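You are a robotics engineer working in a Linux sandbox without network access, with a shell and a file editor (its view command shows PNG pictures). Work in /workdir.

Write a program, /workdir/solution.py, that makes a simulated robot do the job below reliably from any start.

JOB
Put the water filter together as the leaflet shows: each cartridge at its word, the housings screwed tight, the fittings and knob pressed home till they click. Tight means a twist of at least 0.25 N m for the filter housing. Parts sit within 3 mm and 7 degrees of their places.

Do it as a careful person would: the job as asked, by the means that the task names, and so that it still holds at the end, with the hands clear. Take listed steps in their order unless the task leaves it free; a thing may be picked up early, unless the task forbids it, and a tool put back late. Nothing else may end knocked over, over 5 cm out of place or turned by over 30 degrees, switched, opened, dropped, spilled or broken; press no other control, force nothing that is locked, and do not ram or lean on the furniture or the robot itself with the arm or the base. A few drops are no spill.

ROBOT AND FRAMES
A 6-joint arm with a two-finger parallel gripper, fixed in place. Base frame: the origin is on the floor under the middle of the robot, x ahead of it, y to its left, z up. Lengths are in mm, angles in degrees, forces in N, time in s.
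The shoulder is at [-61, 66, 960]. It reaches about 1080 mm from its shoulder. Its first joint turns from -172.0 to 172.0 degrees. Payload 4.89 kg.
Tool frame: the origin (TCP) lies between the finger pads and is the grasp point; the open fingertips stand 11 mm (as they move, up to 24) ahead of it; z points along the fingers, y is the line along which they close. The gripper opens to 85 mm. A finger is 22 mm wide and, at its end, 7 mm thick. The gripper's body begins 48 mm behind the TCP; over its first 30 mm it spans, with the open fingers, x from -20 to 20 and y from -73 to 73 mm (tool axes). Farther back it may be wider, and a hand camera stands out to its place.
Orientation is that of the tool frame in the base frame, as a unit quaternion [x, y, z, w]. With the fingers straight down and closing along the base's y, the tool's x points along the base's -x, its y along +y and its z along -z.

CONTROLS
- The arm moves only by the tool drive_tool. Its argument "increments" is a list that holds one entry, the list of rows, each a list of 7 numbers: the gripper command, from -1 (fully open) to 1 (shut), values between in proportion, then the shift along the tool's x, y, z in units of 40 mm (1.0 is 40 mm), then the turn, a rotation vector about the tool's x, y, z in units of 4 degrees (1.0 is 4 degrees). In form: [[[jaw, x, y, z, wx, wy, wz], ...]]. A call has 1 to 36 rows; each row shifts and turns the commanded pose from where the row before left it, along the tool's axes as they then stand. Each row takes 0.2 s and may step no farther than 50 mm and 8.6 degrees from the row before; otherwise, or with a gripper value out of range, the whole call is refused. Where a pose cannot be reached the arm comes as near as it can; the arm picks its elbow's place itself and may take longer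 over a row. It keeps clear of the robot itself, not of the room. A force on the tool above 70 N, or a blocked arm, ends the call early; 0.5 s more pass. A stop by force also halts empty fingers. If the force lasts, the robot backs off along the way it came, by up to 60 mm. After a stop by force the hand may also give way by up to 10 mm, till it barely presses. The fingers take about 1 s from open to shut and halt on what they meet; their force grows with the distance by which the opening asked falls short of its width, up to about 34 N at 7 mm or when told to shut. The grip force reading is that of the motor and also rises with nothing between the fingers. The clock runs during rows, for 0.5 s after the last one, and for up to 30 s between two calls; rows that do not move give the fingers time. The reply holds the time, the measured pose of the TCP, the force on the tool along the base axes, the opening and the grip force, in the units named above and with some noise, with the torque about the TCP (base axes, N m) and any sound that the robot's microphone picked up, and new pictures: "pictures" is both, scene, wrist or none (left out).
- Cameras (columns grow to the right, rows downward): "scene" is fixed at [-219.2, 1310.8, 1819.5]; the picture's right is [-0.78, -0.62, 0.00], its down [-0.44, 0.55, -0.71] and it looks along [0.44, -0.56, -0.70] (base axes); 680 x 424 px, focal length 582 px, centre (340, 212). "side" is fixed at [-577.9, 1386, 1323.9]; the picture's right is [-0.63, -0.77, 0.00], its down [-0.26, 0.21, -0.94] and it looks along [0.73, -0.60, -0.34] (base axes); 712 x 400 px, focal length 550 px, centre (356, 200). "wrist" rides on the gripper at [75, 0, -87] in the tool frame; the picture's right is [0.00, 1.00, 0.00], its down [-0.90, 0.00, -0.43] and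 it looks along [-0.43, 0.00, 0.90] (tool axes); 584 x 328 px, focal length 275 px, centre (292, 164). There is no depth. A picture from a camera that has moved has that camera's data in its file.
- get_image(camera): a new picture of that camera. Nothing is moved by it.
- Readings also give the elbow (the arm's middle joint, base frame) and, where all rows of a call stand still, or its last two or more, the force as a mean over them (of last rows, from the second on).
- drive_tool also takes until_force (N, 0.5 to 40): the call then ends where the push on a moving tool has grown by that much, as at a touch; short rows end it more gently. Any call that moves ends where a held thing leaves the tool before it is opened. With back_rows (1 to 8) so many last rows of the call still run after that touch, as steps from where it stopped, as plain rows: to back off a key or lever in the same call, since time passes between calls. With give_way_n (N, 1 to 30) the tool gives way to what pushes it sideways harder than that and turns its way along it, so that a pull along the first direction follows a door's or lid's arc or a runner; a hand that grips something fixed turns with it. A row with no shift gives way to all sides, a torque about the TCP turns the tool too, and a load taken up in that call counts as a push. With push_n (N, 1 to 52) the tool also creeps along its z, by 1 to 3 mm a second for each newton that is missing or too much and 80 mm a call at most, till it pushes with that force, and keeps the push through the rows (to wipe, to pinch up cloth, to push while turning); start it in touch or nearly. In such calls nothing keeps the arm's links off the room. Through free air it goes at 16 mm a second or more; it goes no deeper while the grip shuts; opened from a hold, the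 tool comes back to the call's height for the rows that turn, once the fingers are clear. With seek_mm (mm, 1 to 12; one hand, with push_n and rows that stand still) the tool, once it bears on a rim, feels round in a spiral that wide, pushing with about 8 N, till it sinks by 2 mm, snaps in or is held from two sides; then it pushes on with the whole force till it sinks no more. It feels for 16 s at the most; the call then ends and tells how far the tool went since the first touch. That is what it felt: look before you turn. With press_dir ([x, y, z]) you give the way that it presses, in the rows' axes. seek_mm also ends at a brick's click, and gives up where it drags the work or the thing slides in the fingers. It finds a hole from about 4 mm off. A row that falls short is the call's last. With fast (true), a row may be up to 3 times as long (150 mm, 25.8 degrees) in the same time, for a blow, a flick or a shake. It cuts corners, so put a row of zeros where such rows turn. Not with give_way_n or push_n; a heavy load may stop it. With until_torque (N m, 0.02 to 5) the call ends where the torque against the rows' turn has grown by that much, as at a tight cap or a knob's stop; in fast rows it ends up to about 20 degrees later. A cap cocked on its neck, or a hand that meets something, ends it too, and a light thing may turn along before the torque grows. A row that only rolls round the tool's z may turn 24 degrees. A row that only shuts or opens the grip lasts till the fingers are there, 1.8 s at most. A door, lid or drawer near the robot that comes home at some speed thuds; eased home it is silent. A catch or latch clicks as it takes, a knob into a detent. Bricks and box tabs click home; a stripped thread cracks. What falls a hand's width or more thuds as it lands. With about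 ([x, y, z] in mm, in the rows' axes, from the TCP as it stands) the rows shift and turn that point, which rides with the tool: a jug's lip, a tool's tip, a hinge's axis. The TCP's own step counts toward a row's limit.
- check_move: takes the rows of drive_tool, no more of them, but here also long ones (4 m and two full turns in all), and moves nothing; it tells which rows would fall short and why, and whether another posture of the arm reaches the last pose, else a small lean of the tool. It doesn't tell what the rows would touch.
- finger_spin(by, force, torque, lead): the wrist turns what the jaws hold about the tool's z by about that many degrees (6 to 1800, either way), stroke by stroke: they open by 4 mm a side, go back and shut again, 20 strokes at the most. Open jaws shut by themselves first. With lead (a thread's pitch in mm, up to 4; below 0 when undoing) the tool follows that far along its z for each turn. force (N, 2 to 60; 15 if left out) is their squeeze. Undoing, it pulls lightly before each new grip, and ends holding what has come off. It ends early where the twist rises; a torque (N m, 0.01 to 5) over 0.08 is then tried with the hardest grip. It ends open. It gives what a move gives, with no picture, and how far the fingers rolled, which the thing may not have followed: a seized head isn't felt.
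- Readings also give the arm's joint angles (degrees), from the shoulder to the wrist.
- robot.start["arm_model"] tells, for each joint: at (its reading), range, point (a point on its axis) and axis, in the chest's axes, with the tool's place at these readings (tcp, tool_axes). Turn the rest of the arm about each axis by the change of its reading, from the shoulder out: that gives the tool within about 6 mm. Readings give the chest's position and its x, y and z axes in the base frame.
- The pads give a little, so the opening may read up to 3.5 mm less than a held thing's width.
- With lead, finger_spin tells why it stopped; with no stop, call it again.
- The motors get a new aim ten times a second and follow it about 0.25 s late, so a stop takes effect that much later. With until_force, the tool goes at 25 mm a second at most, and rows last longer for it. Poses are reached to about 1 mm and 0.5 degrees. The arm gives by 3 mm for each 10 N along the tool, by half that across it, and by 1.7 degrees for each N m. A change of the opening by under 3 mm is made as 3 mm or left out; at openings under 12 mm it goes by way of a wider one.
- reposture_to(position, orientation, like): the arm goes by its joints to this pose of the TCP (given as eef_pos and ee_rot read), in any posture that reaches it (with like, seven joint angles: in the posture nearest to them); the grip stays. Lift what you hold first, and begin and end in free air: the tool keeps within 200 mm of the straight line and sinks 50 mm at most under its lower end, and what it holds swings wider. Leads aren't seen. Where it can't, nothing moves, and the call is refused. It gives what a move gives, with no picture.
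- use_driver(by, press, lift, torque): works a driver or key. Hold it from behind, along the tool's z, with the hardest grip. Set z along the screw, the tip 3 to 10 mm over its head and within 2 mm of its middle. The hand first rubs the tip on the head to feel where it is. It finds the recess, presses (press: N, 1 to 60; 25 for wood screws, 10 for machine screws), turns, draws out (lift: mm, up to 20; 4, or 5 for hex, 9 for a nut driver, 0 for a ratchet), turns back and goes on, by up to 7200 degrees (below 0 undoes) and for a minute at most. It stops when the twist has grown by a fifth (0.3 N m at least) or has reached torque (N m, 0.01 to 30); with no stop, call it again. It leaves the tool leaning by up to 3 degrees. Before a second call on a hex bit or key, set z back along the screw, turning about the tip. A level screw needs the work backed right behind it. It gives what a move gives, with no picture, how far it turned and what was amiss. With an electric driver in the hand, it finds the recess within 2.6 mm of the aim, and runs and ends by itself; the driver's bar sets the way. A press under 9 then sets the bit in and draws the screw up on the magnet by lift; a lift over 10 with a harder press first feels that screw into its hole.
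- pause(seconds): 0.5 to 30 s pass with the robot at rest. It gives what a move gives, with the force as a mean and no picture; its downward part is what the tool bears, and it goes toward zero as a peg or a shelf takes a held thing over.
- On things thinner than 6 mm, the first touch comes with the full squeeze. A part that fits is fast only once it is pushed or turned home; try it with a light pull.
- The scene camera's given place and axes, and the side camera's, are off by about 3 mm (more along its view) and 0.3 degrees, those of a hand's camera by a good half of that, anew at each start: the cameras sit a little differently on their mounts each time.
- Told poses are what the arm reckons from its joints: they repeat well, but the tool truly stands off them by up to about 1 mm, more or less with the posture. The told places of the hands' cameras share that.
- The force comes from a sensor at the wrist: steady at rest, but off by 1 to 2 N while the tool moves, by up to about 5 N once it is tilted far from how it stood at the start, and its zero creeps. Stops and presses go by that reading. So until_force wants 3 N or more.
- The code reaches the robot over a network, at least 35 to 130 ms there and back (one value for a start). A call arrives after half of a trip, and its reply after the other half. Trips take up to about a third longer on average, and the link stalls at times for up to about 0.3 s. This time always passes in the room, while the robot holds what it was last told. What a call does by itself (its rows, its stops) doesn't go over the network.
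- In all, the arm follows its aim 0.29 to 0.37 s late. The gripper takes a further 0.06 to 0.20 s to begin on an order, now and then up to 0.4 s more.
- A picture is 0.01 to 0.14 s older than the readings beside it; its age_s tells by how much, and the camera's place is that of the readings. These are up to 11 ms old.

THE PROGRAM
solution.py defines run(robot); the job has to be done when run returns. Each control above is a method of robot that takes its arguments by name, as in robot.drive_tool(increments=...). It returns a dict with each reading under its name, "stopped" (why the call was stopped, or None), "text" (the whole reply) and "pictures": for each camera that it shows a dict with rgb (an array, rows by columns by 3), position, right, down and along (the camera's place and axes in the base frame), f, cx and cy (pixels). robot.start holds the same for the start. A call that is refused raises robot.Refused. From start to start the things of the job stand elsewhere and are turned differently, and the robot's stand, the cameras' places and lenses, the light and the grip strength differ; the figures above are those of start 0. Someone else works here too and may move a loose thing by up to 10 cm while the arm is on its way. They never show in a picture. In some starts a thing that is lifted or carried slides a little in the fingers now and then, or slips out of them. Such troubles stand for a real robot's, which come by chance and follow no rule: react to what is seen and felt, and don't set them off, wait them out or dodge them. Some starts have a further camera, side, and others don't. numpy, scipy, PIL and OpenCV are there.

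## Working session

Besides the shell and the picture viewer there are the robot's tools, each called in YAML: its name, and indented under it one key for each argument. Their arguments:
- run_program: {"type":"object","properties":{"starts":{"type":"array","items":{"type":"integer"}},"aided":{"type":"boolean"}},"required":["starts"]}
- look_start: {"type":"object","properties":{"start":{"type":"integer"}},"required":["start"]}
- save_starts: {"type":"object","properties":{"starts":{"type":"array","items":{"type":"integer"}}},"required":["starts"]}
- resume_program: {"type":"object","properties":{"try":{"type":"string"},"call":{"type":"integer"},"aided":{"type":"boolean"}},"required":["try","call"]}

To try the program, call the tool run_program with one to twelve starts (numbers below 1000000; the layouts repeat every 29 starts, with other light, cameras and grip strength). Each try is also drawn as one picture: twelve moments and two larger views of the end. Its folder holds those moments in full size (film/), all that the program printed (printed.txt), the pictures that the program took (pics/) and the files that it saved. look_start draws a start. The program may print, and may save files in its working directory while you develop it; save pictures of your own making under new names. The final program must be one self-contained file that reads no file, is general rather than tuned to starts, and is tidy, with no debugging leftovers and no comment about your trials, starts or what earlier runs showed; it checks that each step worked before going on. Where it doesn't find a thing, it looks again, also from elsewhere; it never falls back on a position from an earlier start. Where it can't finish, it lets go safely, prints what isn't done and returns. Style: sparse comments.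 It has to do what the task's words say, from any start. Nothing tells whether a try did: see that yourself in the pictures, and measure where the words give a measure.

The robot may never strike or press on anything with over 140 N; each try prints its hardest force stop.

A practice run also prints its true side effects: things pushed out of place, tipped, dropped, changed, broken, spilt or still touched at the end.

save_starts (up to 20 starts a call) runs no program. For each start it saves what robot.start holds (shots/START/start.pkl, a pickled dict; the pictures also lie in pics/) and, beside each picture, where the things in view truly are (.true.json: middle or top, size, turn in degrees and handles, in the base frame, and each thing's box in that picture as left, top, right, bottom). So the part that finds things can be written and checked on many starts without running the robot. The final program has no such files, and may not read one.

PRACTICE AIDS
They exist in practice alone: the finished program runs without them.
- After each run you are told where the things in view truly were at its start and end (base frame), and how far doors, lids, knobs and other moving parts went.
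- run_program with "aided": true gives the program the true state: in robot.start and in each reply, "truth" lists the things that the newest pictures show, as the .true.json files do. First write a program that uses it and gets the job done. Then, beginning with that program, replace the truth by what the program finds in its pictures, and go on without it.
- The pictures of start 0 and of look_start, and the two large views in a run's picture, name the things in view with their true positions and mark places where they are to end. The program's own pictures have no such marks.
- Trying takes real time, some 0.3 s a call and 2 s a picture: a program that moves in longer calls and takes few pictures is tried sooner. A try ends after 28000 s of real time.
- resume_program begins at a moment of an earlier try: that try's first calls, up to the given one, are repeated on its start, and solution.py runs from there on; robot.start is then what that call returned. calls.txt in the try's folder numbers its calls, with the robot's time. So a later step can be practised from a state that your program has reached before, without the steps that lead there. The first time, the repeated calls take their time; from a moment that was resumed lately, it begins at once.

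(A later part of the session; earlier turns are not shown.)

```bash
cd /workdir; cat src/c_view.py src/e_parts.py
```

```text
# ---------------------------------------------------------------- pictures

PALEST = 3.2


def ramp(x, low, high):
    return np.clip((x - low) / (high - low), 0, 1)


def levels(share):
    """An image of shares from 0 to 1, packed into bytes."""
    return np.clip(share * 255 + .5, 0, 255).astype(np.uint8)


def shares(image):
    return image * np.float32(1 / 255) if image.dtype == np.uint8 else image


def sample(image, uv):
    uv = np.asarray(uv, np.float32)
    flat = uv.reshape(-1, 2)
    rows = -(-len(flat) // 4096)
    grid = np.zeros((rows * 4096 if rows > 1 else max(len(flat), 1), 2), np.float32)
    grid[:len(flat)] = flat
    out = cv2.remap(image, grid.reshape(max(rows, 1), -1, 2), None, cv2.INTER_LINEAR,
                    borderMode=cv2.BORDER_REPLICATE)
    return shares(out.reshape(len(grid), -1)[:len(flat)].reshape(uv.shape[:-1] + image.shape[2:]))


def disc(radius):
    n = int(radius + .5)
    return (np.hypot(*np.mgrid[-n:n + 1, -n:n + 1]) <= radius + .3).astype(np.uint8)


def camera_pose(picture):
    axes = np.column_stack([picture[k] for k in ('right', 'down', 'along')])
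    return frame(Rotation.from_matrix(axes).as_matrix(), picture['position'])


class View:
    """A picture with its camera, its colour classes and, on the wrist, the fingers before it."""

    def __init__(self, picture, mount=None, width=85):
        self.rgb = np.asarray(picture['rgb'])
        self.f, self.middle = picture['f'], np.array([picture['cx'], picture['cy']]) - .5
        self.size = np.array(self.rgb.shape[1::-1])
        self.told = camera_pose(picture)
        self.tool = None if mount is None else self.told @ inv(mount)
        self.fingers = None if mount is None else fingers(round(width))
        self.correct(np.eye(4))
        self.classify()

    def correct(self, error):
        self.error, self.pose = error, self.told @ error
        self.eye, self.R = self.pose[:3, 3], self.pose[:3, :3]

    def classify(self):
        rgb = self.rgb.astype(np.float32)
        smooth = cv2.GaussianBlur(rgb, (0, 0), .7)
        few = smooth[::4, ::4].reshape(-1, 3)
        few = few[(few.max(1) > 55) & (few.max(1) < 245)]
        logs = np.log(few + 1)
        tint = logs - logs.mean(1, keepdims=True)
        cast = np.array([.08, 0, -.08])
        for width in (.15, .1, .06, .06):
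            weight = np.exp(-np.sum((tint - cast) ** 2, 1) / (2 * width ** 2)) + 1e-12
            cast = weight @ tint / weight.sum()
        self.level = float(np.exp(weight @ logs.mean(1) / weight.sum()))
        gain = np.exp(-cast).astype(np.float32)
        balanced = smooth * (gain + (1 - gain) * ramp(smooth.min(2, keepdims=True), 215, 250))
        hue, _, value = cv2.split(cv2.cvtColor(balanced, cv2.COLOR_RGB2HSV))
        sat = (value - balanced.min(2)) / (value + 8)
        light = value / self.level

        def band(middle, half, soft):
            return ramp(np.abs(wrap(hue - middle)), half + soft, half)

        plain, dark = ramp(sat, .42, .27), levels(ramp(light, 1.1, .7))
        self.tones = {'red': levels(band(0, 13, 6) * ramp(sat, .3, .5)),
                      'green': levels(band(125, 40, 20) * ramp(sat, .18, .38)),
                      'blue': levels(band(218, 22, 15) * ramp(sat, .22, .42)),
                      'glass': levels(band(218, 30, 20) * ramp(sat, .06, .2)),
                      'orange': levels(band(21, 7, 6) * ramp(sat, .4, .56)),
                      'wood': levels(band(30, 12, 8) * ramp(sat, .17, .3) * ramp(sat, .78, .65)),
                      'white': levels(plain * ramp(light, .35, .65)),
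                      'black': levels(ramp(light, .85, .55) * ramp(sat, .5, .35)),
                      'grey': levels(plain), 'hole': dark, 'hand': dark}
        self.light, self.pallor = light, levels(balanced.min(2) / self.level / PALEST)
        self.colour = cv2.GaussianBlur(rgb, (0, 0), .55)

    def clear(self):
        """Where the fingers don't hide the bench."""
        uv = np.stack(np.meshgrid(*(np.arange(n // 4) * 4 + 1.5 for n in self.size)), -1)
        clear = np.isinf(self.screened(self.rays(uv.reshape(-1, 2)))).reshape(uv.shape[:2]).astype(np.float32)
        return levels(cv2.resize(cv2.erode(clear, np.ones((3, 3))), tuple(self.size)))

    def bare(self):
        """Where the picture shows a wide, even surface."""
        smooth = np.log(cv2.GaussianBlur(self.rgb.astype(np.float32), (0, 0), 1.1) + 25)
        slope = np.hypot(cv2.Sobel(smooth, -1, 1, 0), cv2.Sobel(smooth, -1, 0, 1)).max(2) / 8
        even = (slope < np.clip(3.2 * np.percentile(slope, 30), .012, .025)) & (self.clear > 127)
        _, labels, stats, _ = cv2.connectedComponentsWithStats(
            cv2.morphologyEx(even.astype(np.uint8), cv2.MORPH_OPEN, disc(2.5)), connectivity=4)
        wide = (stats[labels, cv2.CC_STAT_AREA] > 9000) & (labels > 0)
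        return cv2.morphologyEx(levels(wide), cv2.MORPH_CLOSE, disc(2))

    def cues(self):
        """For each tone, a map of where it stands out from its surroundings."""
        def relative(image):
            small = cv2.medianBlur(np.clip(image[::2, ::2] * 80, 8, 255).astype(np.uint8), 51)
            return image * 80 / cv2.resize(small, tuple(self.size))
        plain, busy = shares(self.tones['grey']), 1 - shares(self.bare)
        dark = levels(ramp(relative(self.light), .85, .55) * busy)
        floor = cv2.morphologyEx(self.light, cv2.MORPH_OPEN, disc(np.clip(11 * self.f / (self.eye[2] - TABLE), 3, 25)))
        return {**self.tones, 'black': dark, 'hole': dark,
                'white': levels(ramp(relative(PALEST * shares(self.pallor)), 1, 1.25) * plain * busy),
                'metal': levels(ramp(self.light / (floor + .05), 1.03, 1.35) * plain)}

    def zoom(self, distance):
        """By how much tolerances in pixels widen for what is that near."""
        return max(1, self.f / distance / 1.3)

    def project(self, points):
        p = (np.asarray(points, float) - self.eye) @ self.R
        return self.f * p[..., :2] / np.maximum(p[..., 2:], 1e-3) + self.middle

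    def rays(self, uv):
        uv = (np.asarray(uv, float) - self.middle) / self.f
        return unit(np.concatenate([uv, np.ones_like(uv[..., :1])], -1) @ self.R.T)

    def ground(self, uv, z):
        ray = self.rays(uv)
        return self.eye + ray * ((z - self.eye[2]) / np.minimum(ray[..., 2], -1e-6))[..., None]

    def inside(self, uv, margin=2):
        return np.all((uv >= margin) & (uv <= self.size - 1 - margin), -1)

    def cast(self, solid, T, rays):
        return solid.cast(apply(inv(T), self.eye), rays @ T[:3, :3])

    def screened(self, rays, others=()):
        """How far each ray goes before it meets the fingers or one of the others."""
        depth = np.full(len(rays), np.inf)
        for solid, T in ([(self.fingers, self.tool)] if self.fingers else []) + list(others):
            depth = np.minimum(depth, self.cast(solid, T, rays)[0])
        return depth

    def shows(self, points, others=(), margin=4):
        points = np.asarray(points, float).reshape(-1, 3)
        reach = np.linalg.norm(points - self.eye, axis=1)
        return (self.inside(self.project(points), margin)
                & (self.screened(unit(points - self.eye), others) > reach - 2))

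    def tone_at(self, tone, uv):
        """How well the picture at uv (points by places by 2) suits each point's tone."""
        out = np.ones(uv.shape[:-1], np.float32)
        for t in np.unique(tone):
            if TONES[t] in self.tones:
                out[tone == t] = sample(self.tones[TONES[t]], uv[tone == t])
        return out


# ---------------------------------------------------------------- fitting models to pictures

BRIGHTNESS = np.array([{'hand': -2, 'black': -2, 'hole': -2, 'white': 1}.get(t, 0) for t in TONES])
VIVID = np.array([t in ('red', 'green', 'blue', 'orange', 'wood') for t in TONES])


class Outline:
    """The edges that a solid at pose T should show in a view."""

    def __init__(self, view, solid, T, others=()):
        self.view = view
        points = apply(T, solid.outline(apply(inv(T), view.eye)))
        uv = view.project(points)
        index = np.flatnonzero(view.inside(uv, 3))
        points, uv = points[index], uv[index]
        run = view.project(points + .1 * solid.runs[index] @ T[:3, :3].T) - uv
        normal = unit(run[:, ::-1] * [1, -1])
        reach = np.linalg.norm(points - view.eye, axis=1)
        keep = np.linalg.norm(run, axis=1) > .02 * view.f / reach
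        rays = view.rays(np.vstack([uv - .3 * normal, uv + .3 * normal, uv - 1.6 * normal, uv + 1.6 * normal]))
        depth, piece = (x.reshape(4, -1) for x in view.cast(solid, T, rays))
        play = 4 + .8 * np.abs(solid.limb[index])
        mine = (piece[:2] == solid.owner[index]) & (np.abs(depth[:2] - reach) < play)
        flip = mine[1] & ~mine[0]
        tone = solid.tone[piece]
        inner, outer = np.where(flip, tone[3], tone[2]), np.where(flip, tone[2], tone[3])
        keep &= (mine[0] ^ mine[1]) & (tone[0] != tone[1]) & (inner != outer) & (inner > 0)
        keep &= (tone[0] == tone[2]) & (tone[1] == tone[3]) & (inner != TONE['glass'])
        keep &= depth[:2].min(0) > reach - play
        normal[flip] *= -1
        keep = np.flatnonzero(keep)
        rays = view.rays(np.vstack([uv[keep] - 2 * normal[keep], uv[keep] + 2 * normal[keep]]))
        keep = keep[view.screened(rays, others).reshape(2, -1).min(0) > reach[keep]]
        self.index, self.points, self.uv, self.normal = index[keep], points[keep], uv[keep], normal[keep]
        self.inner, self.outer = inner[keep], outer[keep]
        self.zoom = view.zoom(reach[keep].mean()) if len(keep) else 1

    def __len__(self):
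        return len(self.index)

    def evidence(self, uv):
        """How much each place (points by places by 2) looks like its edge, and the contrast there."""
        view, n = self.view, self.normal[:, None]
        step = sample(view.colour, uv - .7 * n) - sample(view.colour, uv + .7 * n)
        contrast = np.sqrt(np.sum(step ** 2, -1)) / view.level
        within, without = uv - 1.7 * n, uv + 1.7 * n
        suits, spills = view.tone_at(self.inner, within), view.tone_at(self.inner, without)
        beyond = view.tone_at(self.outer, without)
        rise = sample(view.light, within) - sample(view.light, without)
        sign = np.sign(BRIGHTNESS[self.inner] - BRIGHTNESS[self.outer])[:, None]
        vivid, vivid_beyond = VIVID[self.inner][:, None], VIVID[self.outer][:, None]
        gate = np.where(vivid, np.clip(suits - spills * (self.outer != TONE['hole'])[:, None], 0, 1),
                        suits * np.where(vivid_beyond | (sign == 0), 1, ramp(sign * rise, -.02, .08)))
        gate = gate * (.3 + .7 * beyond)
        busy = np.isin(self.inner, (TONE['metal'], TONE['paper']))
        if busy.any():
            step = sample(view.colour, without[busy]) - sample(view.colour, uv[busy] + 3.2 * n[busy])
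            gate[busy] /= 1 + np.sum(step ** 2, -1) / (.1 * view.level) ** 2
        if TONE['paper'] in self.inner:
            gate *= .3 + .7 * sample(view.bare, uv + 9 * n)
        return gate * contrast ** 2 / (contrast ** 2 + .1 ** 2), contrast

    def search(self, span):
        """For each point: where along its normal the edge lies, and how sure that is."""
        span = span * self.zoom
        s = np.arange(-np.ceil(span) - .5, np.ceil(span) + .6, .5)
        strength, contrast = self.evidence(self.uv[:, None] + s[:, None] * self.normal[:, None])
        left, mid, right = contrast[:, :-2], contrast[:, 1:-1], contrast[:, 2:]
        strength = strength[:, 1:-1] * ((mid >= left) & (mid > right))
        k = np.argmax(strength * (mid + .02) ** .25 * np.exp(-.5 * (s[1:-1] / span) ** 2), 1)
        i = np.arange(len(k))
        fine = .25 * (left - right)[i, k] / np.minimum((left - 2 * mid + right)[i, k], -1e-6)
        return s[1:-1][k] + np.clip(fine, -.3, .3), strength[i, k]

    def rates(self):
        """How the edge's place (px) changes as each point moves (mm)."""
        view = self.view
        p = (self.points - view.eye) @ view.R
        g = np.column_stack([self.normal, -np.sum(self.normal * p[:, :2], 1) / p[:, 2]])
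        return (g * (view.f / p[:, 2:])) @ view.R.T


# ---------------------------------------------------------------- the kit
# The base's frame has its origin on the bench, x from IN to OUT and y from the ports to the necks.
# A part's frame has its origin at the end that goes in, and lines up with the base's when it is home.

TABLE, DECK, BLOCK_TOP, RACK_TOP = 740, 28, 20, 12
NECKS, NECK_Y, PORT_Y = (-86, 0, 86), 32, -42
PORTS = {-130: 'blue', -100: 'red', -68: 'green', -40: 'green', 0: 'black', 40: 'green', 68: 'green', 130: 'metal'}
UPRIGHT = np.eye(4)
NEEDLE = 225


class Kind:
    """A sort of thing.

    rests: how it stands or lies, the likeliest first. repeat: the turn about z after which its shape
    is the same (0: any). marked: its face tells how it is turned all the same.
    """

    def __init__(self, name, pieces, rests, repeat=0, pitch=2.5, fans=(), marked=False):
        self.name, self.solid, self.rests, self.repeat = name, Solid(pieces, pitch), rests, repeat
        self.fans, self.marked = fans, marked
        self.points = self.solid.skin(4 if fans else 20)
        self.middle = (self.points.min(0) + self.points.max(0)) / 2
        self.radius = np.linalg.norm(self.points - self.middle, axis=1).max()
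        self.turns = spin(np.arange(0, 360, 360 if marked else repeat or 15))

    def grips(self):
        grips = [grip for fan in self.fans for grip in fan if takes(self.solid, *grip[:2])]
        return Grips([(S @ G, *rest) for S in spin(np.arange(0, 360, 15 if self.marked else 360)) for G, *rest in grips])


def lying(height, roll=0, pitch=0):
    return shift(0, 0, height) @ frame(turn(Y, 90 + pitch) @ turn(Z, roll))


def upturned(height):
    return frame(turn(Y, 180), (0, 0, height))


def side_fans(centres, close, width, dip, ways=(Y, -Y), cost=4):
    """Grips on a thing that lies on its side, from one of the ways; they serve only to move it."""
    return [fan(np.array(centre), close, np.cross(way, close), width, dips=(dip,), tilts=(90, 75, 105, 60, 120), cost=cost)
            for way in ways for centre in centres]


def base_pieces():
    pieces = box((-145.8, -68.5, 0), (145.8, 68.5, 27.7), 'white') + post(27.7, 40.6, 3.9, 'grey', at=(98, PORT_Y))
    for x in NECKS:
        at = (x, NECK_Y)
        pieces += post(27.7, 44.3, 23.6, 'grey', at=at) + post(44.3, 44.35, 20.1, 'hole', at=at)
        pieces += post(44.3, 51.5, 6.7, 'grey', at=at)
    for x, tone in PORTS.items():
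        pieces += post(27.7, 39.4, 7.8 if tone == 'green' else 8.8, tone, at=(x, PORT_Y))
    return pieces


def cartridge(name, tone):
    pieces = post(0, 6, 18.8, 'grey') + post(6, 50.3, 18.3, tone) + post(50.3, 64.9, 18.4, 'white')
    pieces += post(64.9, 77, 18.3, tone) + post(77, 85.5, 18.8, 'grey')
    pieces += post(85.5, 85.55, 16.9, tone, bore=10) + post(85.5, 85.55, 6.8, 'hole')
    return Kind(name, pieces, [UPRIGHT, lying(18.8)],
                fans=[fan(z * Z, Y, -Z, 37, (12,), cost=(70 - z) / 14) for z in (70, 56, 42)])


def link_pieces():
    pieces = pipe([(-14, 0, 18.4)] + bend(-5.1, 28.2, 8.9, 180, 90) + bend(5.1, 28.2, 8.9, 90, 0) + [(14, 0, 18.4)],
                  5.7, 'green')
    for x in (-14, 14):
        pieces += post(0, 11.5, 4.15, 'white', at=(x, 0)) + post(11.5, 20.4, 6.66, 'green', at=(x, 0))
    return pieces


def spout():
    path = np.array([(0, -y, z) for y, z in ((0, 32), (0, 100), (1.8, 109), (7.3, 116.7), (15, 121.1), (26, 122.2),
                                             (38.9, 119), (44.4, 108), (44.1, 93))])
    pieces = post(0, 12, 5, 'white') + post(12, 15.5, 11.7, 'metal') + post(15.5, 32.1, 7.7, 'metal')
    fans = [fan(25 * Z, Y, -Z, 15.6, dips=(5, 7), tilts=BOTH_WAYS),
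            fan(path[4:6].mean(0), X, -Z, 8.8, (9,), tilts=STEEP, cost=1)]
    fans += [fan(z * Z, Y, -Z, 8.8, dips=(3.3, 5.5), tilts=BOTH_WAYS, cost=z / 60) for z in (44, 60, 76, 90)]
    for a, b in (path[4:6], path[7:9]):
        fans.append(fan((a + b) / 2, np.cross(X, unit(b - a)), unit(b - a), 8.8, dips=(2.6,), tilts=BOTH_WAYS, cost=2))
    return Kind('spout', pieces + pipe(path, 4.2, 'metal'), [lying(12.3, -1.2, 4.1), lying(12.3, 181.2, 4.1)], 360,
                fans=fans)


BASE = Kind('base', base_pieces(), [UPRIGHT], 360)
BLOCK = Kind('block', box((-65, -98, 0), (65, 98, BLOCK_TOP), 'wood'), [UPRIGHT], 180)
RACK = Kind('rack', box((-125, -20.5, 0), (125, -13.5, 11.8), 'wood') + box((-125, 13.5, 0), (125, 20.5, 11.8), 'wood')
            + box((-125, -13.5, 0), (-108, 13.5, 4), 'wood') + box((108, -13.5, 0), (125, 13.5, 4), 'wood'),
            [UPRIGHT], 180)
LEAFLET = Kind('leaflet', box((-210, 0, -1), (210, 297, 0), 'paper', shift(0, 0, 1) @ frame(turn(X, 62)))
               + box((-190, 18, 0), (190, 140, 30), 'paper', edges=False), [UPRIGHT], 360)
SEAL = Kind('seal', post(0, 5, 28.46, 'red', bore=24.2), [UPRIGHT, shift(0, 0, RACK_TOP)],
            fans=[fan((26.3, 0, 4.3), X, -Z, 6.5, (2.5,), tilts=(0,))])
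CARTRIDGES = [cartridge('silt cartridge', 'white'), cartridge('carbon cartridge', 'black'),
              cartridge('mineral cartridge', 'orange')]
HOUSING = Kind('housing', post(0, 17.4, 27.8, 'blue', bore=23) + post(17.4, 81.6, 27, 'glass')
               + post(81.6, 97.5, 27.8, 'blue'), [UPRIGHT, lying(27.8)],
               fans=[fan(z * Z, Y, -Z, 56.3, (13,), cost=abs(78 - z) / 14) for z in (84, 72, 58)]
               + [fan(z * Z, Y, -Z, 56.3, (4.5,), tilts=TILTS[5:], cost=4) for z in (68, 44)])
LINK = Kind('link', link_pieces(), [UPRIGHT, lying(6.9, 90, 1.5)], 180, 1.8,
            [fan(20 * Z, X, -Z, 41.9, (6,), (5,), BOTH_WAYS), fan(37 * Z, Y, -Z, 11.4, (8,), tilts=STEEP, cost=1),
             *side_fans([(x, 0, 21.5) for x in (-7, 7)], Z, 43, 4.8)])
ELBOW = Kind('elbow', post(0, 11.5, 5.1, 'white') + post(11.5, 36.2, 8, 'blue')
             + rod((0, 0, 28.2), (-22.2, 0, 28.2), 6.7, 'blue') + rod((-22.2, 0, 28.2), (-25, 0, 28.2), 5.5, 'white'),
             [lying(8, 90), lying(8, -90)], 360, 1.8,
             [fan((-8.5, 0, 28.2), X, -Z, 33, (6,), (6,), BOTH_WAYS), fan(28 * Z, Y, -Z, 16, (8,), tilts=STEEP),
              *side_fans([(x, 0, 18.1) for x in (-6, 0, 6)], Z, 36.2, 5.8), *side_fans([(-21.5, 0, 28.2)], Z, 13.4, 5.8),
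              *side_fans([(0, 0, 9)], X, 16, 5.8, cost=7)])
STOPPER = Kind('stopper', post(0, 11.5, 5, 'white') + post(11.5, 26.5, 7.6, 'red'), [lying(7.8), upturned(26.5)], 0, 1.5,
               [fan(21 * Z, Y, -Z, 15.8, (6,), (5.8,)), fan(23.5 * Z, Y, -Z, 15.8, dips=(5.6, 3.5), cost=.5),
                *side_fans([(0, y, 13.5) for y in (-6, 0, 6)], Z, 27.5, 5.6, (X,))])
GAUGE = Kind('gauge', post(0, 12, 5, 'white') + post(12, 21.2, 7, 'metal') + post(21.2, 34.55, 16.74, 'black')
             + post(34.55, 34.65, 14.9, 'white'), [UPRIGHT, shift(0, 0, 8), lying(16.7), upturned(34.65)],
             fans=[fan(28 * Z, Y, -Z, 33.3, (7, 4), (6,), (0, 15, 30, 45, 60, 90, 135))], marked=True)
KNOB = Kind('knob', post(0, 17, 12.95, 'black'), [UPRIGHT, lying(13)], pitch=2,
            fans=[fan(10 * Z, Y, -Z, 25.9, (6.5, 3.5), (6,), (0, 15, 30, 45, 60, 90, 135))])
SPOUT = spout()


class Site:
    """A part's place on the base.

    mouth: how far over its home the part first meets the base. drop: from how high it may be let go.
    """

    def __init__(self, kind, x, y, z=DECK, mouth=12, drop=3):
        self.kind, self.home, self.mouth, self.drop = kind, shift(x, y, z), mouth, drop
        self.presses, self.clicked = 0, False


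def leaflet_steps():
    return [[Site(SEAL, x, NECK_Y, mouth=17, drop=16.2) for x in NECKS],
            [Site(kind, x, NECK_Y, mouth=26, drop=1) for kind, x in zip(CARTRIDGES, NECKS)],
            [Site(HOUSING, x, NECK_Y, 40, mouth=74, drop=0) for x in sorted(NECKS, key=abs)],
            [Site(LINK, x, PORT_Y) for x in (-54, 54)],
            [Site(STOPPER, -100, PORT_Y), Site(ELBOW, -130, PORT_Y)],
            [Site(GAUGE, 0, PORT_Y)], [Site(KNOB, 98, PORT_Y, 30, mouth=11)], [Site(SPOUT, 130, PORT_Y)]]
```

```bash
cd /workdir; cat src/f_find.py src/i_bench.py
```

```text
def fit(solid, T, views, spans, others=(), prior=None, camera=False):
    """Draw the outline onto the pictures' edges. spans: how far to search (px) in each round.

    prior: a pose, a pivot and a 6 x 6 weight that hold the fit to it. With camera, the hand
    camera's mounting error is fitted too and the views are corrected for it.
    """
    for span in spans:
        pivot = T[:3, 3] if prior is None else apply(T @ inv(prior[0]), prior[1])
        A, b = np.diag([1e-2] * 3 + [3.] * 3 + [.05] * 3 + [1e4] * 3), np.zeros(12)
        A[3:6, 3:6] += 1e7 * solid.round * np.outer(T[:3, 2], T[:3, 2])
        for view in views:
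            edges = Outline(view, solid, T, others)
            if len(edges) < 3:
                continue
            miss, weight = edges.search(span)
            rate = edges.rates()
            J = np.hstack([rate, np.cross(edges.points - pivot, rate),
                           -rate @ view.R, -np.cross(edges.points - view.eye, rate) @ view.R])
            weight = weight / (1 + (3 * miss / span / edges.zoom) ** 2)
            A += J.T @ (J * weight[:, None])
            b += J.T @ (weight * miss)
        if prior is not None:
            A[:6, :6] += prior[2]
            b[:6] += prior[2] @ np.r_[prior[1] - pivot, Rotation.from_matrix(prior[0][:3, :3] @ T[:3, :3].T).as_rotvec()]
        n = 12 if camera else 6
        step = np.linalg.solve(A[:n, :n], b[:n])
        T = nudge(T, step[:6], pivot)
        for view in views if camera else ():
            view.correct(view.error @ nudge(np.eye(4), step[6:], np.zeros(3)))
    return T


def scan(solid, T, views, moves, others=()):
    """The pose, of T after each of some small moves, whose outline the views show best."""
    score = np.zeros(len(moves))
    for view in views:
        edges = Outline(view, solid, T, others)
        if len(edges):
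            score += edges.evidence(view.project(apply(moves, edges.points)).swapaxes(0, 1))[0].sum(0)
    return moves[score.argmax()] @ T


def slides(T, xs, ys=(0,), turns=(0,)):
    """Moves along the x and y axes of T, with turns about its z axis."""
    x, y, degrees = (a.ravel() for a in np.meshgrid(xs, ys, turns))
    return T @ frame(turn(Z, degrees), np.column_stack([x, y, 0 * x])) @ inv(T)


def level(T, pivot=None, slack=0.01):
    """A prior that lets a pose slide and turn on its support, and leave it by about slack (mm)."""
    firm = 1 / slack ** 2
    return T, T[:3, 3] if pivot is None else pivot, np.diag([0, 0, firm, 400 * firm, 400 * firm, 0])


def match(solid, T, view, others=(), span=1.2):
    """The share of the expected outline that the view shows, and how long that outline is."""
    edges = Outline(view, solid, T, others)
    if len(edges) < 3:
        return 0, 0
    miss, weight = edges.search(span)
    return float(np.mean(weight * (np.abs(miss) < span * edges.zoom))), len(edges)


def base_guesses(view):
    """Poses of the base at which the row of coloured ports fits a view, the best first."""
    count, _, stats, middles = cv2.connectedComponentsWithStats((view.tones['green'] > 100).astype(np.uint8))
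    spots = view.ground(middles[1:][stats[1:, cv2.CC_STAT_AREA] < 900], TABLE + 35)
    spots = spots[np.linalg.norm(spots - HUB, axis=1) < 1100]
    if not len(spots):
        return []
    R = turn(Z, np.arange(0, 360, 1.5))
    T = np.concatenate([frame(R, spots[:, None] - R @ (x, PORT_Y, 35)).reshape(-1, 4, 4) for x in (-40, 40)])
    score = 0
    for x, tone in PORTS.items():
        if tone != 'metal':
            blurred = cv2.dilate(view.tones[tone], np.ones((3, 3)))
            score = score + sample(blurred, view.project(apply(T, (x, PORT_Y, 35)))) / 7
    slab = [(x, y, DECK) for x in (-135, -43, 43, 135) for y in (-15, 20, 55)]
    score = score * sample(view.tones['white'], view.project(apply(T, slab))).mean(1)
    return [T[i] for i in np.argsort(-score)[:2] if score[i] > .35]


def find_base(views):
    best, found = .6, None
    for view in views:
        for T in base_guesses(view):
            T = fit(BASE.solid, T, [view], (5, 4, 3, 2), prior=level(T))
            share, length = match(BASE.solid, T, view, span=2)
            if share > best and length > 150:
                best, found = share, T
    return found


# ---------------------------------------------------------------- finding things

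class Thing:
    """slack: how far (mm) its height may be off; small where it rests on a known level."""

    def __init__(self, kind, T, slack=.01):
        self.kind, self.T, self.slack = kind, T, slack
        self.share, self.doubts, self.site = 1, 0, None

    @property
    def place(self):
        return apply(self.T, self.kind.middle)

    def meets(self, other, depth=3):
        if np.linalg.norm(self.place - other.place) > self.kind.radius + other.kind.radius:
            return False
        small, large = sorted((self, other), key=lambda thing: thing.kind.radius)
        if large.kind is LEAFLET:
            x, y, _ = apply(inv(large.T), small.place)
            return abs(x) < 215 and -3 < y < 170
        points = small.kind.points
        if small.T[2, 2] > .9:
            points = points[points[:, 2] > min(13, points[:, 2].max() - 1)]
        inside = large.kind.solid.distance(apply(inv(large.T) @ small.T, points))
        return np.mean(inside < -depth) > .04 or small.kind is large.kind and np.mean(inside < 1) > .4


def screens(things, near, reach=70):
    """Those of the things that may hide a part of near."""
    def close(thing):
        gap = thing.place - near.place
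        return thing is not near and np.linalg.norm(gap[:2]) < thing.kind.radius + near.kind.radius + reach
    return [(thing.kind.solid, thing.T) for thing in things if close(thing)]


def support(thing, views, others=(), span=1.3):
    """The share of a thing's outline that the views show."""
    share, length = np.array([match(thing.kind.solid, thing.T, view, others, span) for view in views]).reshape(-1, 2).T
    return share @ length / (length.sum() + 8)


def best_views(views, thing, count):
    seen = [view for view in views if view.shows(thing.place, margin=12)[0]]
    return sorted(seen, key=lambda view: np.linalg.norm((view.eye - thing.place) * [1.3, 1.3, 1]))[:count]


def settle(thing, views, others=(), reach=4):
    """The thing with its pose fitted to views in which it may be off by about reach (mm)."""
    solid = thing.kind.solid
    zoom = max(view.zoom(np.linalg.norm(view.eye - thing.place)) for view in views)
    steps = np.linspace(-reach, reach, 2 * int(reach * zoom / 1.3) + 1)
    T = scan(solid, thing.T, views, slides(np.eye(4), steps, steps), others)
    T = fit(solid, T, views, (3.5, 3, 2.5, 2, 1.5, 1.5), others, level(T, apply(T, thing.kind.middle), thing.slack))
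    return Thing(thing.kind, T, thing.slack)


def read_dial(T, view):
    """The gauge's pose T, turned so that the needle points as in the view."""
    degrees = np.arange(0, 360, 1.5)
    points = apply(T @ spin(degrees), [(r, 0, 34.6) for r in np.arange(3, 9.6, .5)])
    if T[2, 2] < .9 or not view.shows(points[::10]).all():
        return None
    return T @ spin(degrees[sample(view.colour, view.project(points))[..., 1:].sum((1, 2)).argmin()] - NEEDLE)


def find_leaflet(views, bench):
    T = bench @ shift(0, 220, 0)
    for moves in ((0,), np.arange(-75, 110, 1.5), np.arange(-7, 7, .5)), (np.arange(-150, 150, 1.5),):
        T = scan(LEAFLET.solid, T, views, slides(T, *moves))
    leaflet = settle(Thing(LEAFLET, T), views)
    return [leaflet] if support(leaflet, views) > .15 else []


def at_rest(thing, bench):
    """The thing put exactly into the one of its rests that it is near, or None."""
    T = inv(bench) @ thing.T
    for rest in thing.kind.rests:
        if thing.kind.repeat == 0 and abs(rest[2, 2]) < .9:
            rest = rest @ spin(heading(rest[2, :3]) - heading(T[2, :3]))
        R = T[:3, :3] @ rest[:3, :3].T
        S = spin(np.degrees(np.arctan2(R[1, 0] - R[0, 1], R[0, 0] + R[1, 1]))) @ rest
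        gap = apply(T, thing.kind.middle) - apply(S, thing.kind.middle)
        if abs(gap[2]) < 3.5 and apart(S, T) < np.clip(300 / thing.kind.radius, 5, 14):
            return Thing(thing.kind, bench @ moved(S, gap * [1, 1, 0]))
    return None


def odd_rests(kind):
    """Poses in which a thing may lie on or lean against others."""
    rests = []
    for rest, (pitch, height) in itertools.product(kind.rests, ((-22, 0), (22, 0), (0, BLOCK_TOP + 4), (0, 42))):
        T = frame(turn(Y, pitch)) @ rest
        if rest[2, 2] < .9 or not pitch or kind is SEAL:
            rests.append(moved(T, (height - apply(T, kind.points)[:, 2].min()) * Z))
    return rests


def pattern(kind, rest):
    """How a thing at rest looks from above: points, their tones, and weights for and against."""
    points = apply(rest, kind.points)
    cell = np.clip(kind.radius / 30, 1.2, 4)
    low, high = points.min(0) - 12, points.max(0) + 12
    x, y = np.meshgrid(np.arange(low[0], high[0], cell), np.arange(low[1], high[1], cell))
    eye = 1e5 * Z
    rays = unit(np.column_stack([x.ravel(), y.ravel(), 0 * x.ravel()]) - eye)
    depth, piece = (a.reshape(x.shape) for a in kind.solid.cast(apply(inv(rest), eye), rays @ rest[:3, :3]))
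    tone, z = kind.solid.tone[piece], eye[2] + depth * rays[:, 2].reshape(x.shape)
    telling = (piece >= 0) & (tone != TONE['grey'])
    nearest = tuple(ndimage.distance_transform_edt(~telling, return_distances=False, return_indices=True))
    tone = np.where(telling, tone, np.bincount(tone[telling]).argmax())
    z, gap = z[nearest], cell * ndimage.distance_transform_edt(piece < 0)
    picks = [np.flatnonzero(mask) for mask in (telling, (gap > 3.5) & (gap < 8.5) | (piece >= 0) & ~telling)]
    picks = [np.random.default_rng(0).permutation(pick)[:int(40 + kind.radius * 1.2)] for pick in picks]
    weight = np.r_[np.full(len(picks[0]), 1 / len(picks[0])), np.full(len(picks[1]), -.8 / len(picks[1]))]
    pick = np.concatenate(picks)
    return np.column_stack([x.flat[pick], y.flat[pick], z.flat[pick]]), tone.flat[pick], weight


class Chart:
    """Views laid over one another on level planes above a part of the bench."""

    def __init__(self, views, bench, low, high, cell=2.5):
        self.views, self.bench, self.low, self.cell = views, bench, np.array(low, float), cell
        self.size = tuple(((np.array(high) - self.low) / cell).astype(int))
        self.layers, self.weights = {}, {}

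    def warp(self, view, image, z):
        origin = apply(self.bench, (*self.low, z)) - view.eye
        lens = np.array([[view.f, 0, view.middle[0]], [0, view.f, view.middle[1]], [0, 0, 1]])
        H = lens @ view.R.T @ np.column_stack([self.bench[:3, :2] * self.cell, origin])
        return shares(cv2.warpPerspective(image, H, self.size, flags=cv2.INTER_LINEAR | cv2.WARP_INVERSE_MAP))

    def layer(self, tone, z):
        if z not in self.weights:
            x, y = np.meshgrid(*(self.low[i] + self.cell * np.arange(self.size[i], dtype=np.float32) for i in (0, 1)))
            eyes = [apply(inv(self.bench), view.eye).tolist() for view in self.views]
            weights = [self.warp(view, view.clear, z) / (1 + ((x - e[0]) ** 2 + (y - e[1]) ** 2) / (e[2] - z) ** 2) ** 3
                       * (e[2] > z + 40) for view, e in zip(self.views, eyes)]
            self.weights[z] = levels(np.array(weights) / (sum(weights) + .01))
        if (tone, z) not in self.layers:
            self.layers[tone, z] = sum(shares(weight) * self.warp(view, view.cues[TONES[tone]], z)
                                       for view, weight in zip(self.views, self.weights[z]))
        return self.layers[tone, z]

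    def guesses(self, kind, rest, count):
        """The poses, all turns of rest, at which the chart looks most like the kind."""
        points, tones, weights = pattern(kind, rest)
        centre = apply(rest, kind.middle) * [1, 1, 0]
        repeat = kind.repeat if rest[2, 2] > .99 else 360
        turns = np.arange(0, repeat or 1, np.clip(330 / kind.radius, 3, 15))
        pad = int(np.linalg.norm((points - centre)[:, :2], axis=1).max() / self.cell) + 2
        keys = [(tone, 4 * round(z / 4)) for tone, z in zip(tones, points[:, 2])]
        padded = {key: np.pad(self.layer(*key), pad, 'edge') for key in set(keys)}
        w, h = self.size
        best, best_turn = np.full((h, w), -1, np.float32), np.zeros((h, w))
        for degrees in turns:
            score = np.zeros((h, w), np.float32)
            cells = np.rint(apply(spin(degrees), points - centre)[:, :2] / self.cell).astype(int) + pad
            for key, (i, j), weight in zip(keys, cells, weights):
                score = cv2.scaleAdd(padded[key][j:j + h, i:i + w], weight, score)
            best_turn[score > best] = degrees
            best = np.maximum(best, score)
        peaks = np.argwhere((best == cv2.dilate(best, disc(7 / self.cell))) & (best > .08))
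        peaks = peaks[np.argsort(-best[tuple(peaks.T)])[:count]]
        return [(best[j, i], self.bench @ shift(*(self.low + self.cell * np.array([i, j])), 0)
                 @ spin(best_turn[j, i]) @ shift(-centre) @ rest) for j, i in peaks]

    def find(self, kind, rests, known, count=1, tries=6, enough=.3, slack=.01):
        """Up to count things of a kind that lie clear of the known ones, the surest first."""
        guesses = sorted((guess for rest in rests for guess in self.guesses(kind, rest, 40)), key=lambda guess: -guess[0])
        tried = []
        for score, T in guesses:
            sure = [guessed for share, guessed, _ in tried if share > .55]
            if len(sure) >= count and (score < .8 * min(sure) or len(tried) >= tries + 2 * count - 2):
                break
            thing = Thing(kind, T)
            views = best_views(self.views, thing, 4)
            if len(tried) >= tries + 2 * count + (12 if kind.radius < 35 else -2) or not views:
                continue
            if any(thing.meets(other, 6) for other in known):
                continue
            others = screens(known, thing)
            starts = [T]
            if T[2, 2] < .5 and kind.repeat == 0:
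                starts.append(nudge(T, np.r_[0, 0, 0, np.pi * Z], thing.place))
            fits = [settle(Thing(kind, S, slack), views, others, max(4, kind.radius / 12)) for S in starts]
            tried.append(max(((support(thing, views, others), score, thing) for thing in fits), key=lambda t: t[0]))
        found = []
        Chart.log = [(round(a, 2), round(float(b), 2), apply(inv(self.bench), c.place).round()) for a, b, c in tried]  #dbg
        for share, score, thing in sorted(tried, key=lambda t: -t[0] - .5 * t[1]):
            if share > enough and len(found) < count and not any(thing.meets(other) for other in known + found):
                found.append(thing)
                thing.share = share
        return found

    def filled(self, z):
        """Where no view looks through the level z onto the bare bench."""
        return np.max([self.warp(view, view.bare, z) for view in self.views], 0) < .7


# ---------------------------------------------------------------- keeping track of the bench

class Changed(Exception):
    """Things are not as they were taken to be, so the step has to be planned anew."""


class Stuck(Exception):
    """The job can't go on."""


KIT = [(HOUSING, 3), *((kind, 1) for kind in CARTRIDGES[::-1]), (SEAL, 3), (LINK, 2), (ELBOW, 1), (STOPPER, 1),
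       (GAUGE, 1), (KNOB, 1), (SPOUT, 1)]
TOUR = ((420, 150), (420, -70), (240, -80), (240, 170), (60, 170), (60, -80), (-110, -70), (-110, 150), (-290, 130),
        (-290, -60))
AREA = np.array([(-420, -290), (480, 370)])


def weights(axes, shifts, turns):
    """A fit's 6 x 6 prior weight from weights along and about three axes."""
    return linalg.block_diag(axes @ np.diag(shifts) @ axes.T, axes @ np.diag(turns) @ axes.T)


class Bench:
    """Knows where things are, and moves the hand about to look at them."""

    def __init__(self, robot):
        self.arm, self.error = Arm(robot), np.eye(4)
        self.base, self.loose, self.fitted, self.failures = None, [], [], []
        self.frame, self.strange, self.cover = None, None, 0

    def things(self, *without):
        fitted = [Thing(site.kind, self.base.T @ site.home) for site in self.fitted]
        return [thing for thing in [self.base, *self.loose, *fitted] if thing not in without]

    def space(self, *without):
        heights = stamped(np.maximum(self.strange, self.cover), self.frame, self.things(*without))
        return Space(self.frame, heights, self.failures)

    def view(self):
        view = self.arm.view()
        view.correct(self.error)
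        note('view', len(PICS), np.round(view.tool[:3, 3]), self.arm.reply['t'])  #dbg
        PICS.append(0)  #dbg
        return view

    def path(self, space, T, width, load=None):
        path = space.route(self.arm.aim, T, width, load)
        for x, y in ((0, -60), (200, 0), (-150, -60)) if path is None else ():
            middle = frame(DOWN, apply(self.frame, (x, y, 300)))
            middle = frame(orientation(Posture(middle).angles * [1, 0, 0, 0]), middle[:3, 3])
            legs = space.route(self.arm.aim, middle, width, load), space.route(middle, T, width, load)
            if None not in legs:
                return legs[0] + legs[1]
        return path

    def travel(self, space, T, width):
        """Bring the empty hand to pose T with that opening, and take a view. None if there is no way."""
        arm = self.arm
        path = self.path(space, T, min(width, arm.opening))
        if path is None:
            return None
        jaws = [width] if abs(width - arm.jaws) > 1 else []
        if not arm.follow(jaws + path if width < arm.opening else path + jaws, look=True):
            note('travel cut', arm.reply['text'], T, arm.pose)  #dbg
            self.failures.append(T)
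            arm.line(moved(arm.aim, 30 * Z), 15)
            return None
        return self.view()

    def look_at(self, target, distance, space=None, facing=None, tilt=0):
        """A view of a point, if possible with the camera's side of the hand facing that way."""
        space, width = space or self.space(), max(self.arm.opening, 50)
        for reach in (distance, distance + 50, distance + 120):
            poses, tilts = lookouts(self.arm.mount, target, reach)
            cost = effort(self.arm.aim, poses) + .35 * np.abs(tilts - tilt)
            if facing is not None:
                cost += .15 * angle(poses[:, :3, 0] * [1, 1, 0], facing)
            order = np.argsort(cost)[:300]
            for index in order[space.free(poses[order], width, WIDE)][:3]:
                view = self.travel(space, poses[index], width)
                if view:
                    return view
        return None

    def look_round(self, target, distance):
        """Views of a point from two sides."""
        space = self.space()
        first = self.look_at(target, distance, space, tilt=15)
        aside = self.arm.aim[:3, 1] * [1, 1, 0] * distance / 3
        second = self.look_at(target + aside, distance, space) or self.look_at(target - aside, distance, space)
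        return [view for view in (first, second) if view]

    def tour(self, stops, space):
        views = [self.look_at(apply(self.frame, (x, y, 0)), 370, space, -self.frame[:3, 1]) for x, y in stops]
        return [view for view in views if view]

    def first_sight(self):
        """The base's pose from the first pictures, or from views to either side."""
        arm = self.arm
        pictures = arm.robot.start['pictures']
        T = find_base([self.view()]) if 'wrist' in pictures else None
        if T is None:
            T = find_base([View(picture) for name, picture in pictures.items() if name != 'wrist'])
        slew = Posture(arm.aim).angles[0]
        if slew < -100:
            arm.line(nudge(arm.aim, np.radians([0, 0, 0, 0, 0, -100 - slew]), HUB))
        start = moved(arm.aim, max(TABLE + 350 - arm.aim[2, 3], 0) * Z)
        for degrees in (90, 180, -90, 0):
            if T is None:
                arm.line(start @ spin(degrees), look=True)
                T = find_base([self.view()])
        if T is None:
            raise Stuck('the filter base was not found')
        return T

    def survey(self):
        """Look over the whole bench, calibrate the hand camera on the base, and find the kit."""
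        T = self.frame = self.first_sight()
        self.base, self.strange = Thing(BASE, T), first_heights(T)
        self.cover = first_cover(T, self.arm.aim)
        space = self.space()
        views = self.tour(TOUR, space)
        T = fit(BASE.solid, T, views, (10, 10, 8, 6, 4), prior=level(T))
        close = [self.look_at(apply(T, 30 * Z), 280, space, side * T[:3, 0], 20) for side in (-1, 1)]
        views += [view for view in close if view]
        T = fit(BASE.solid, T, views, (8, 8, 6, 6, 5, 4, 4, 3, 3, 2, 2, 1.5, 1.5), prior=level(T), camera=True)
        self.error, self.frame, self.base = views[0].error, T, Thing(BASE, T)
        self.loose = find_leaflet(views, T)
        chart = Chart(views[:], T, *AREA)
        for kind, count in [(BLOCK, 1), (RACK, 1), *KIT]:
            self.loose += chart.find(kind, kind.rests[:2], self.things(), count)
        note('survey', [(t.kind.name[:4], round(float(t.share), 2)) for t in self.loose])  #dbg
        views += [View(picture) for name, picture in self.arm.robot.start['pictures'].items() if name == 'scene']
        self.strange, self.cover = strange_heights(views, T, self.things(), False), 60
        for thing in [thing for thing in self.loose if thing.kind.fans and thing.share < .48]:
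            self.loose.remove(thing)
            self.admit(thing)
        for kind, count in KIT:
            if self.count(kind) < count:
                self.search(chart, kind, count - self.count(kind))
        self.strange = strange_heights(views, T, self.things(), all(self.count(kind) == count for kind, count in KIT))
        self.cover = 0

    def count(self, kind):
        return sum(thing.kind is kind for thing in self.things())

    def admit(self, thing):
        """Look closely at what may be a thing, and take it up if it is one."""
        self.loose.append(thing)
        views = self.look_round(thing.place, 190 + thing.kind.radius)
        self.loose.remove(thing)
        if not views:
            return None
        others = screens(self.things(), thing)
        thing.slack = 3
        thing = settle(settle(thing, views, others), views, others, 2)
        resting = at_rest(thing, self.frame)
        thing = settle(resting, views, others, 2) if resting else thing
        share = support(thing, views, others)
        note('admit', thing.kind.name, round(share, 2), bool(resting), self.local(thing.T))  #dbg
        if share < (.36 if resting else .42) or any(thing.meets(other) for other in self.things()):
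            return None
        self.loose.append(thing)
        return thing

    def search(self, chart, kind, count=1):
        """Find things of a kind in a chart, however they lie."""
        found = []
        for rests, slack in ((kind.rests, .01), (odd_rests(kind), 3)):
            for thing in chart.find(kind, rests, self.things(), count + 1, enough=.27, slack=slack):
                if len(found) < count:
                    found += filter(None, [self.admit(thing)])
            if len(found) == count:
                break
        return found

    def seek(self, kind, near=None):
        """Find a thing that has gone astray: near a point, else anywhere on the bench."""
        note('seek', kind.name, near)  #dbg
        self.cover = 100 if kind.radius > 40 else 45
        try:
            found = []
            if near is not None:
                centre = apply(inv(self.frame), near) * [1, 1, 0]
                views = self.look_round(apply(self.frame, centre), 340)
                low, high = np.clip([centre[:2] - 190, centre[:2] + 190], *AREA)
                found = self.search(Chart(views, self.frame, low, high), kind) if views else []
            for offset in ((0, 0), (-45, 40)):
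                if not found:
                    found = self.search(Chart(self.tour(np.add(TOUR, offset), self.space()), self.frame, *AREA), kind)
            return found[0] if found else None
        finally:
            self.cover = 0

    def lose(self, thing, near):
        self.loose.remove(thing)
        found = self.seek(thing.kind, near)
        if found:
            found.doubts = thing.doubts + (np.linalg.norm(found.place - thing.place) < 6)
        raise Changed

    def confirm(self, thing, views):
        """Refit a thing to close views of it, and make sure that its neighbours are still in place."""
        others = screens(self.things(thing), thing)
        seen = settle(thing, views, others)
        share = support(seen, views[-1:], others)
        note('confirm', thing.kind.name, round(share, 2), np.round(seen.place - thing.place, 1), round(float(apart(seen.T, thing.T)), 1))  #dbg
        if share < .27 and thing.doubts < 2:
            self.lose(thing, thing.place)
        if share >= .27:
            thing.T = seen.T
        for other in self.loose:
            gap = np.linalg.norm(other.place - thing.place) - other.kind.radius
            if other is not thing and other.kind.fans and not other.doubts and gap < 130:
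                share, length = match(other.kind.solid, other.T, views[-1], screens(self.things(), other, 150), 3)
                if length > 45 and share < .13:
                    note('neighbour', other.kind.name, round(share, 2), length)  #dbg
                    self.lose(other, other.place)

    def sight_base(self, view, spot, others=()):
        """The base's pose as this view has it around a spot on it."""
        T = self.base.T
        others = [*others, *screens(self.things(), self.base, 0)]
        prior = T, apply(T, spot), weights(np.eye(3), (8, 8, 8), (3e6, 3e6, 2e5))
        seen = fit(BASE.solid, T, [view], (3.5, 3, 2.5, 2, 1.5, 1.5), others, prior)
        share, length = match(BASE.solid, seen, view, others, 1.5)
        note('base', round(share, 2), length, np.round(apply(inv(T) @ seen, spot) - spot, 1), round(float(heading((inv(T) @ seen)[:3, 0])), 2))  #dbg
        if length < 60:
            return T
        if share < .3:
            return None
        self.base.T = frame(turn(Z, heading(seen[:3, 0])), (*seen[:2, 3], TABLE))
        return seen

    def refind_base(self, views):
        T = find_base(views)
        T = fit(BASE.solid, self.base.T if T is None else T, views, (10, 8, 6, 4, 3, 2, 1.5), screens(self.things(), self.base, 0),
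                level(self.base.T if T is None else T))
        self.base.T = T

    def local(self, T):  #dbg
        T = inv(self.base.T) @ T  #dbg
        return np.round(T[:3, 3], 1), 'tilt', round(float(angle(T[:3, 2], Z)), 1), 'yaw', round(float(heading(T[:3, 0] if abs(T[2, 2]) > .7 else T[:3, 2])), 1)  #dbg
```

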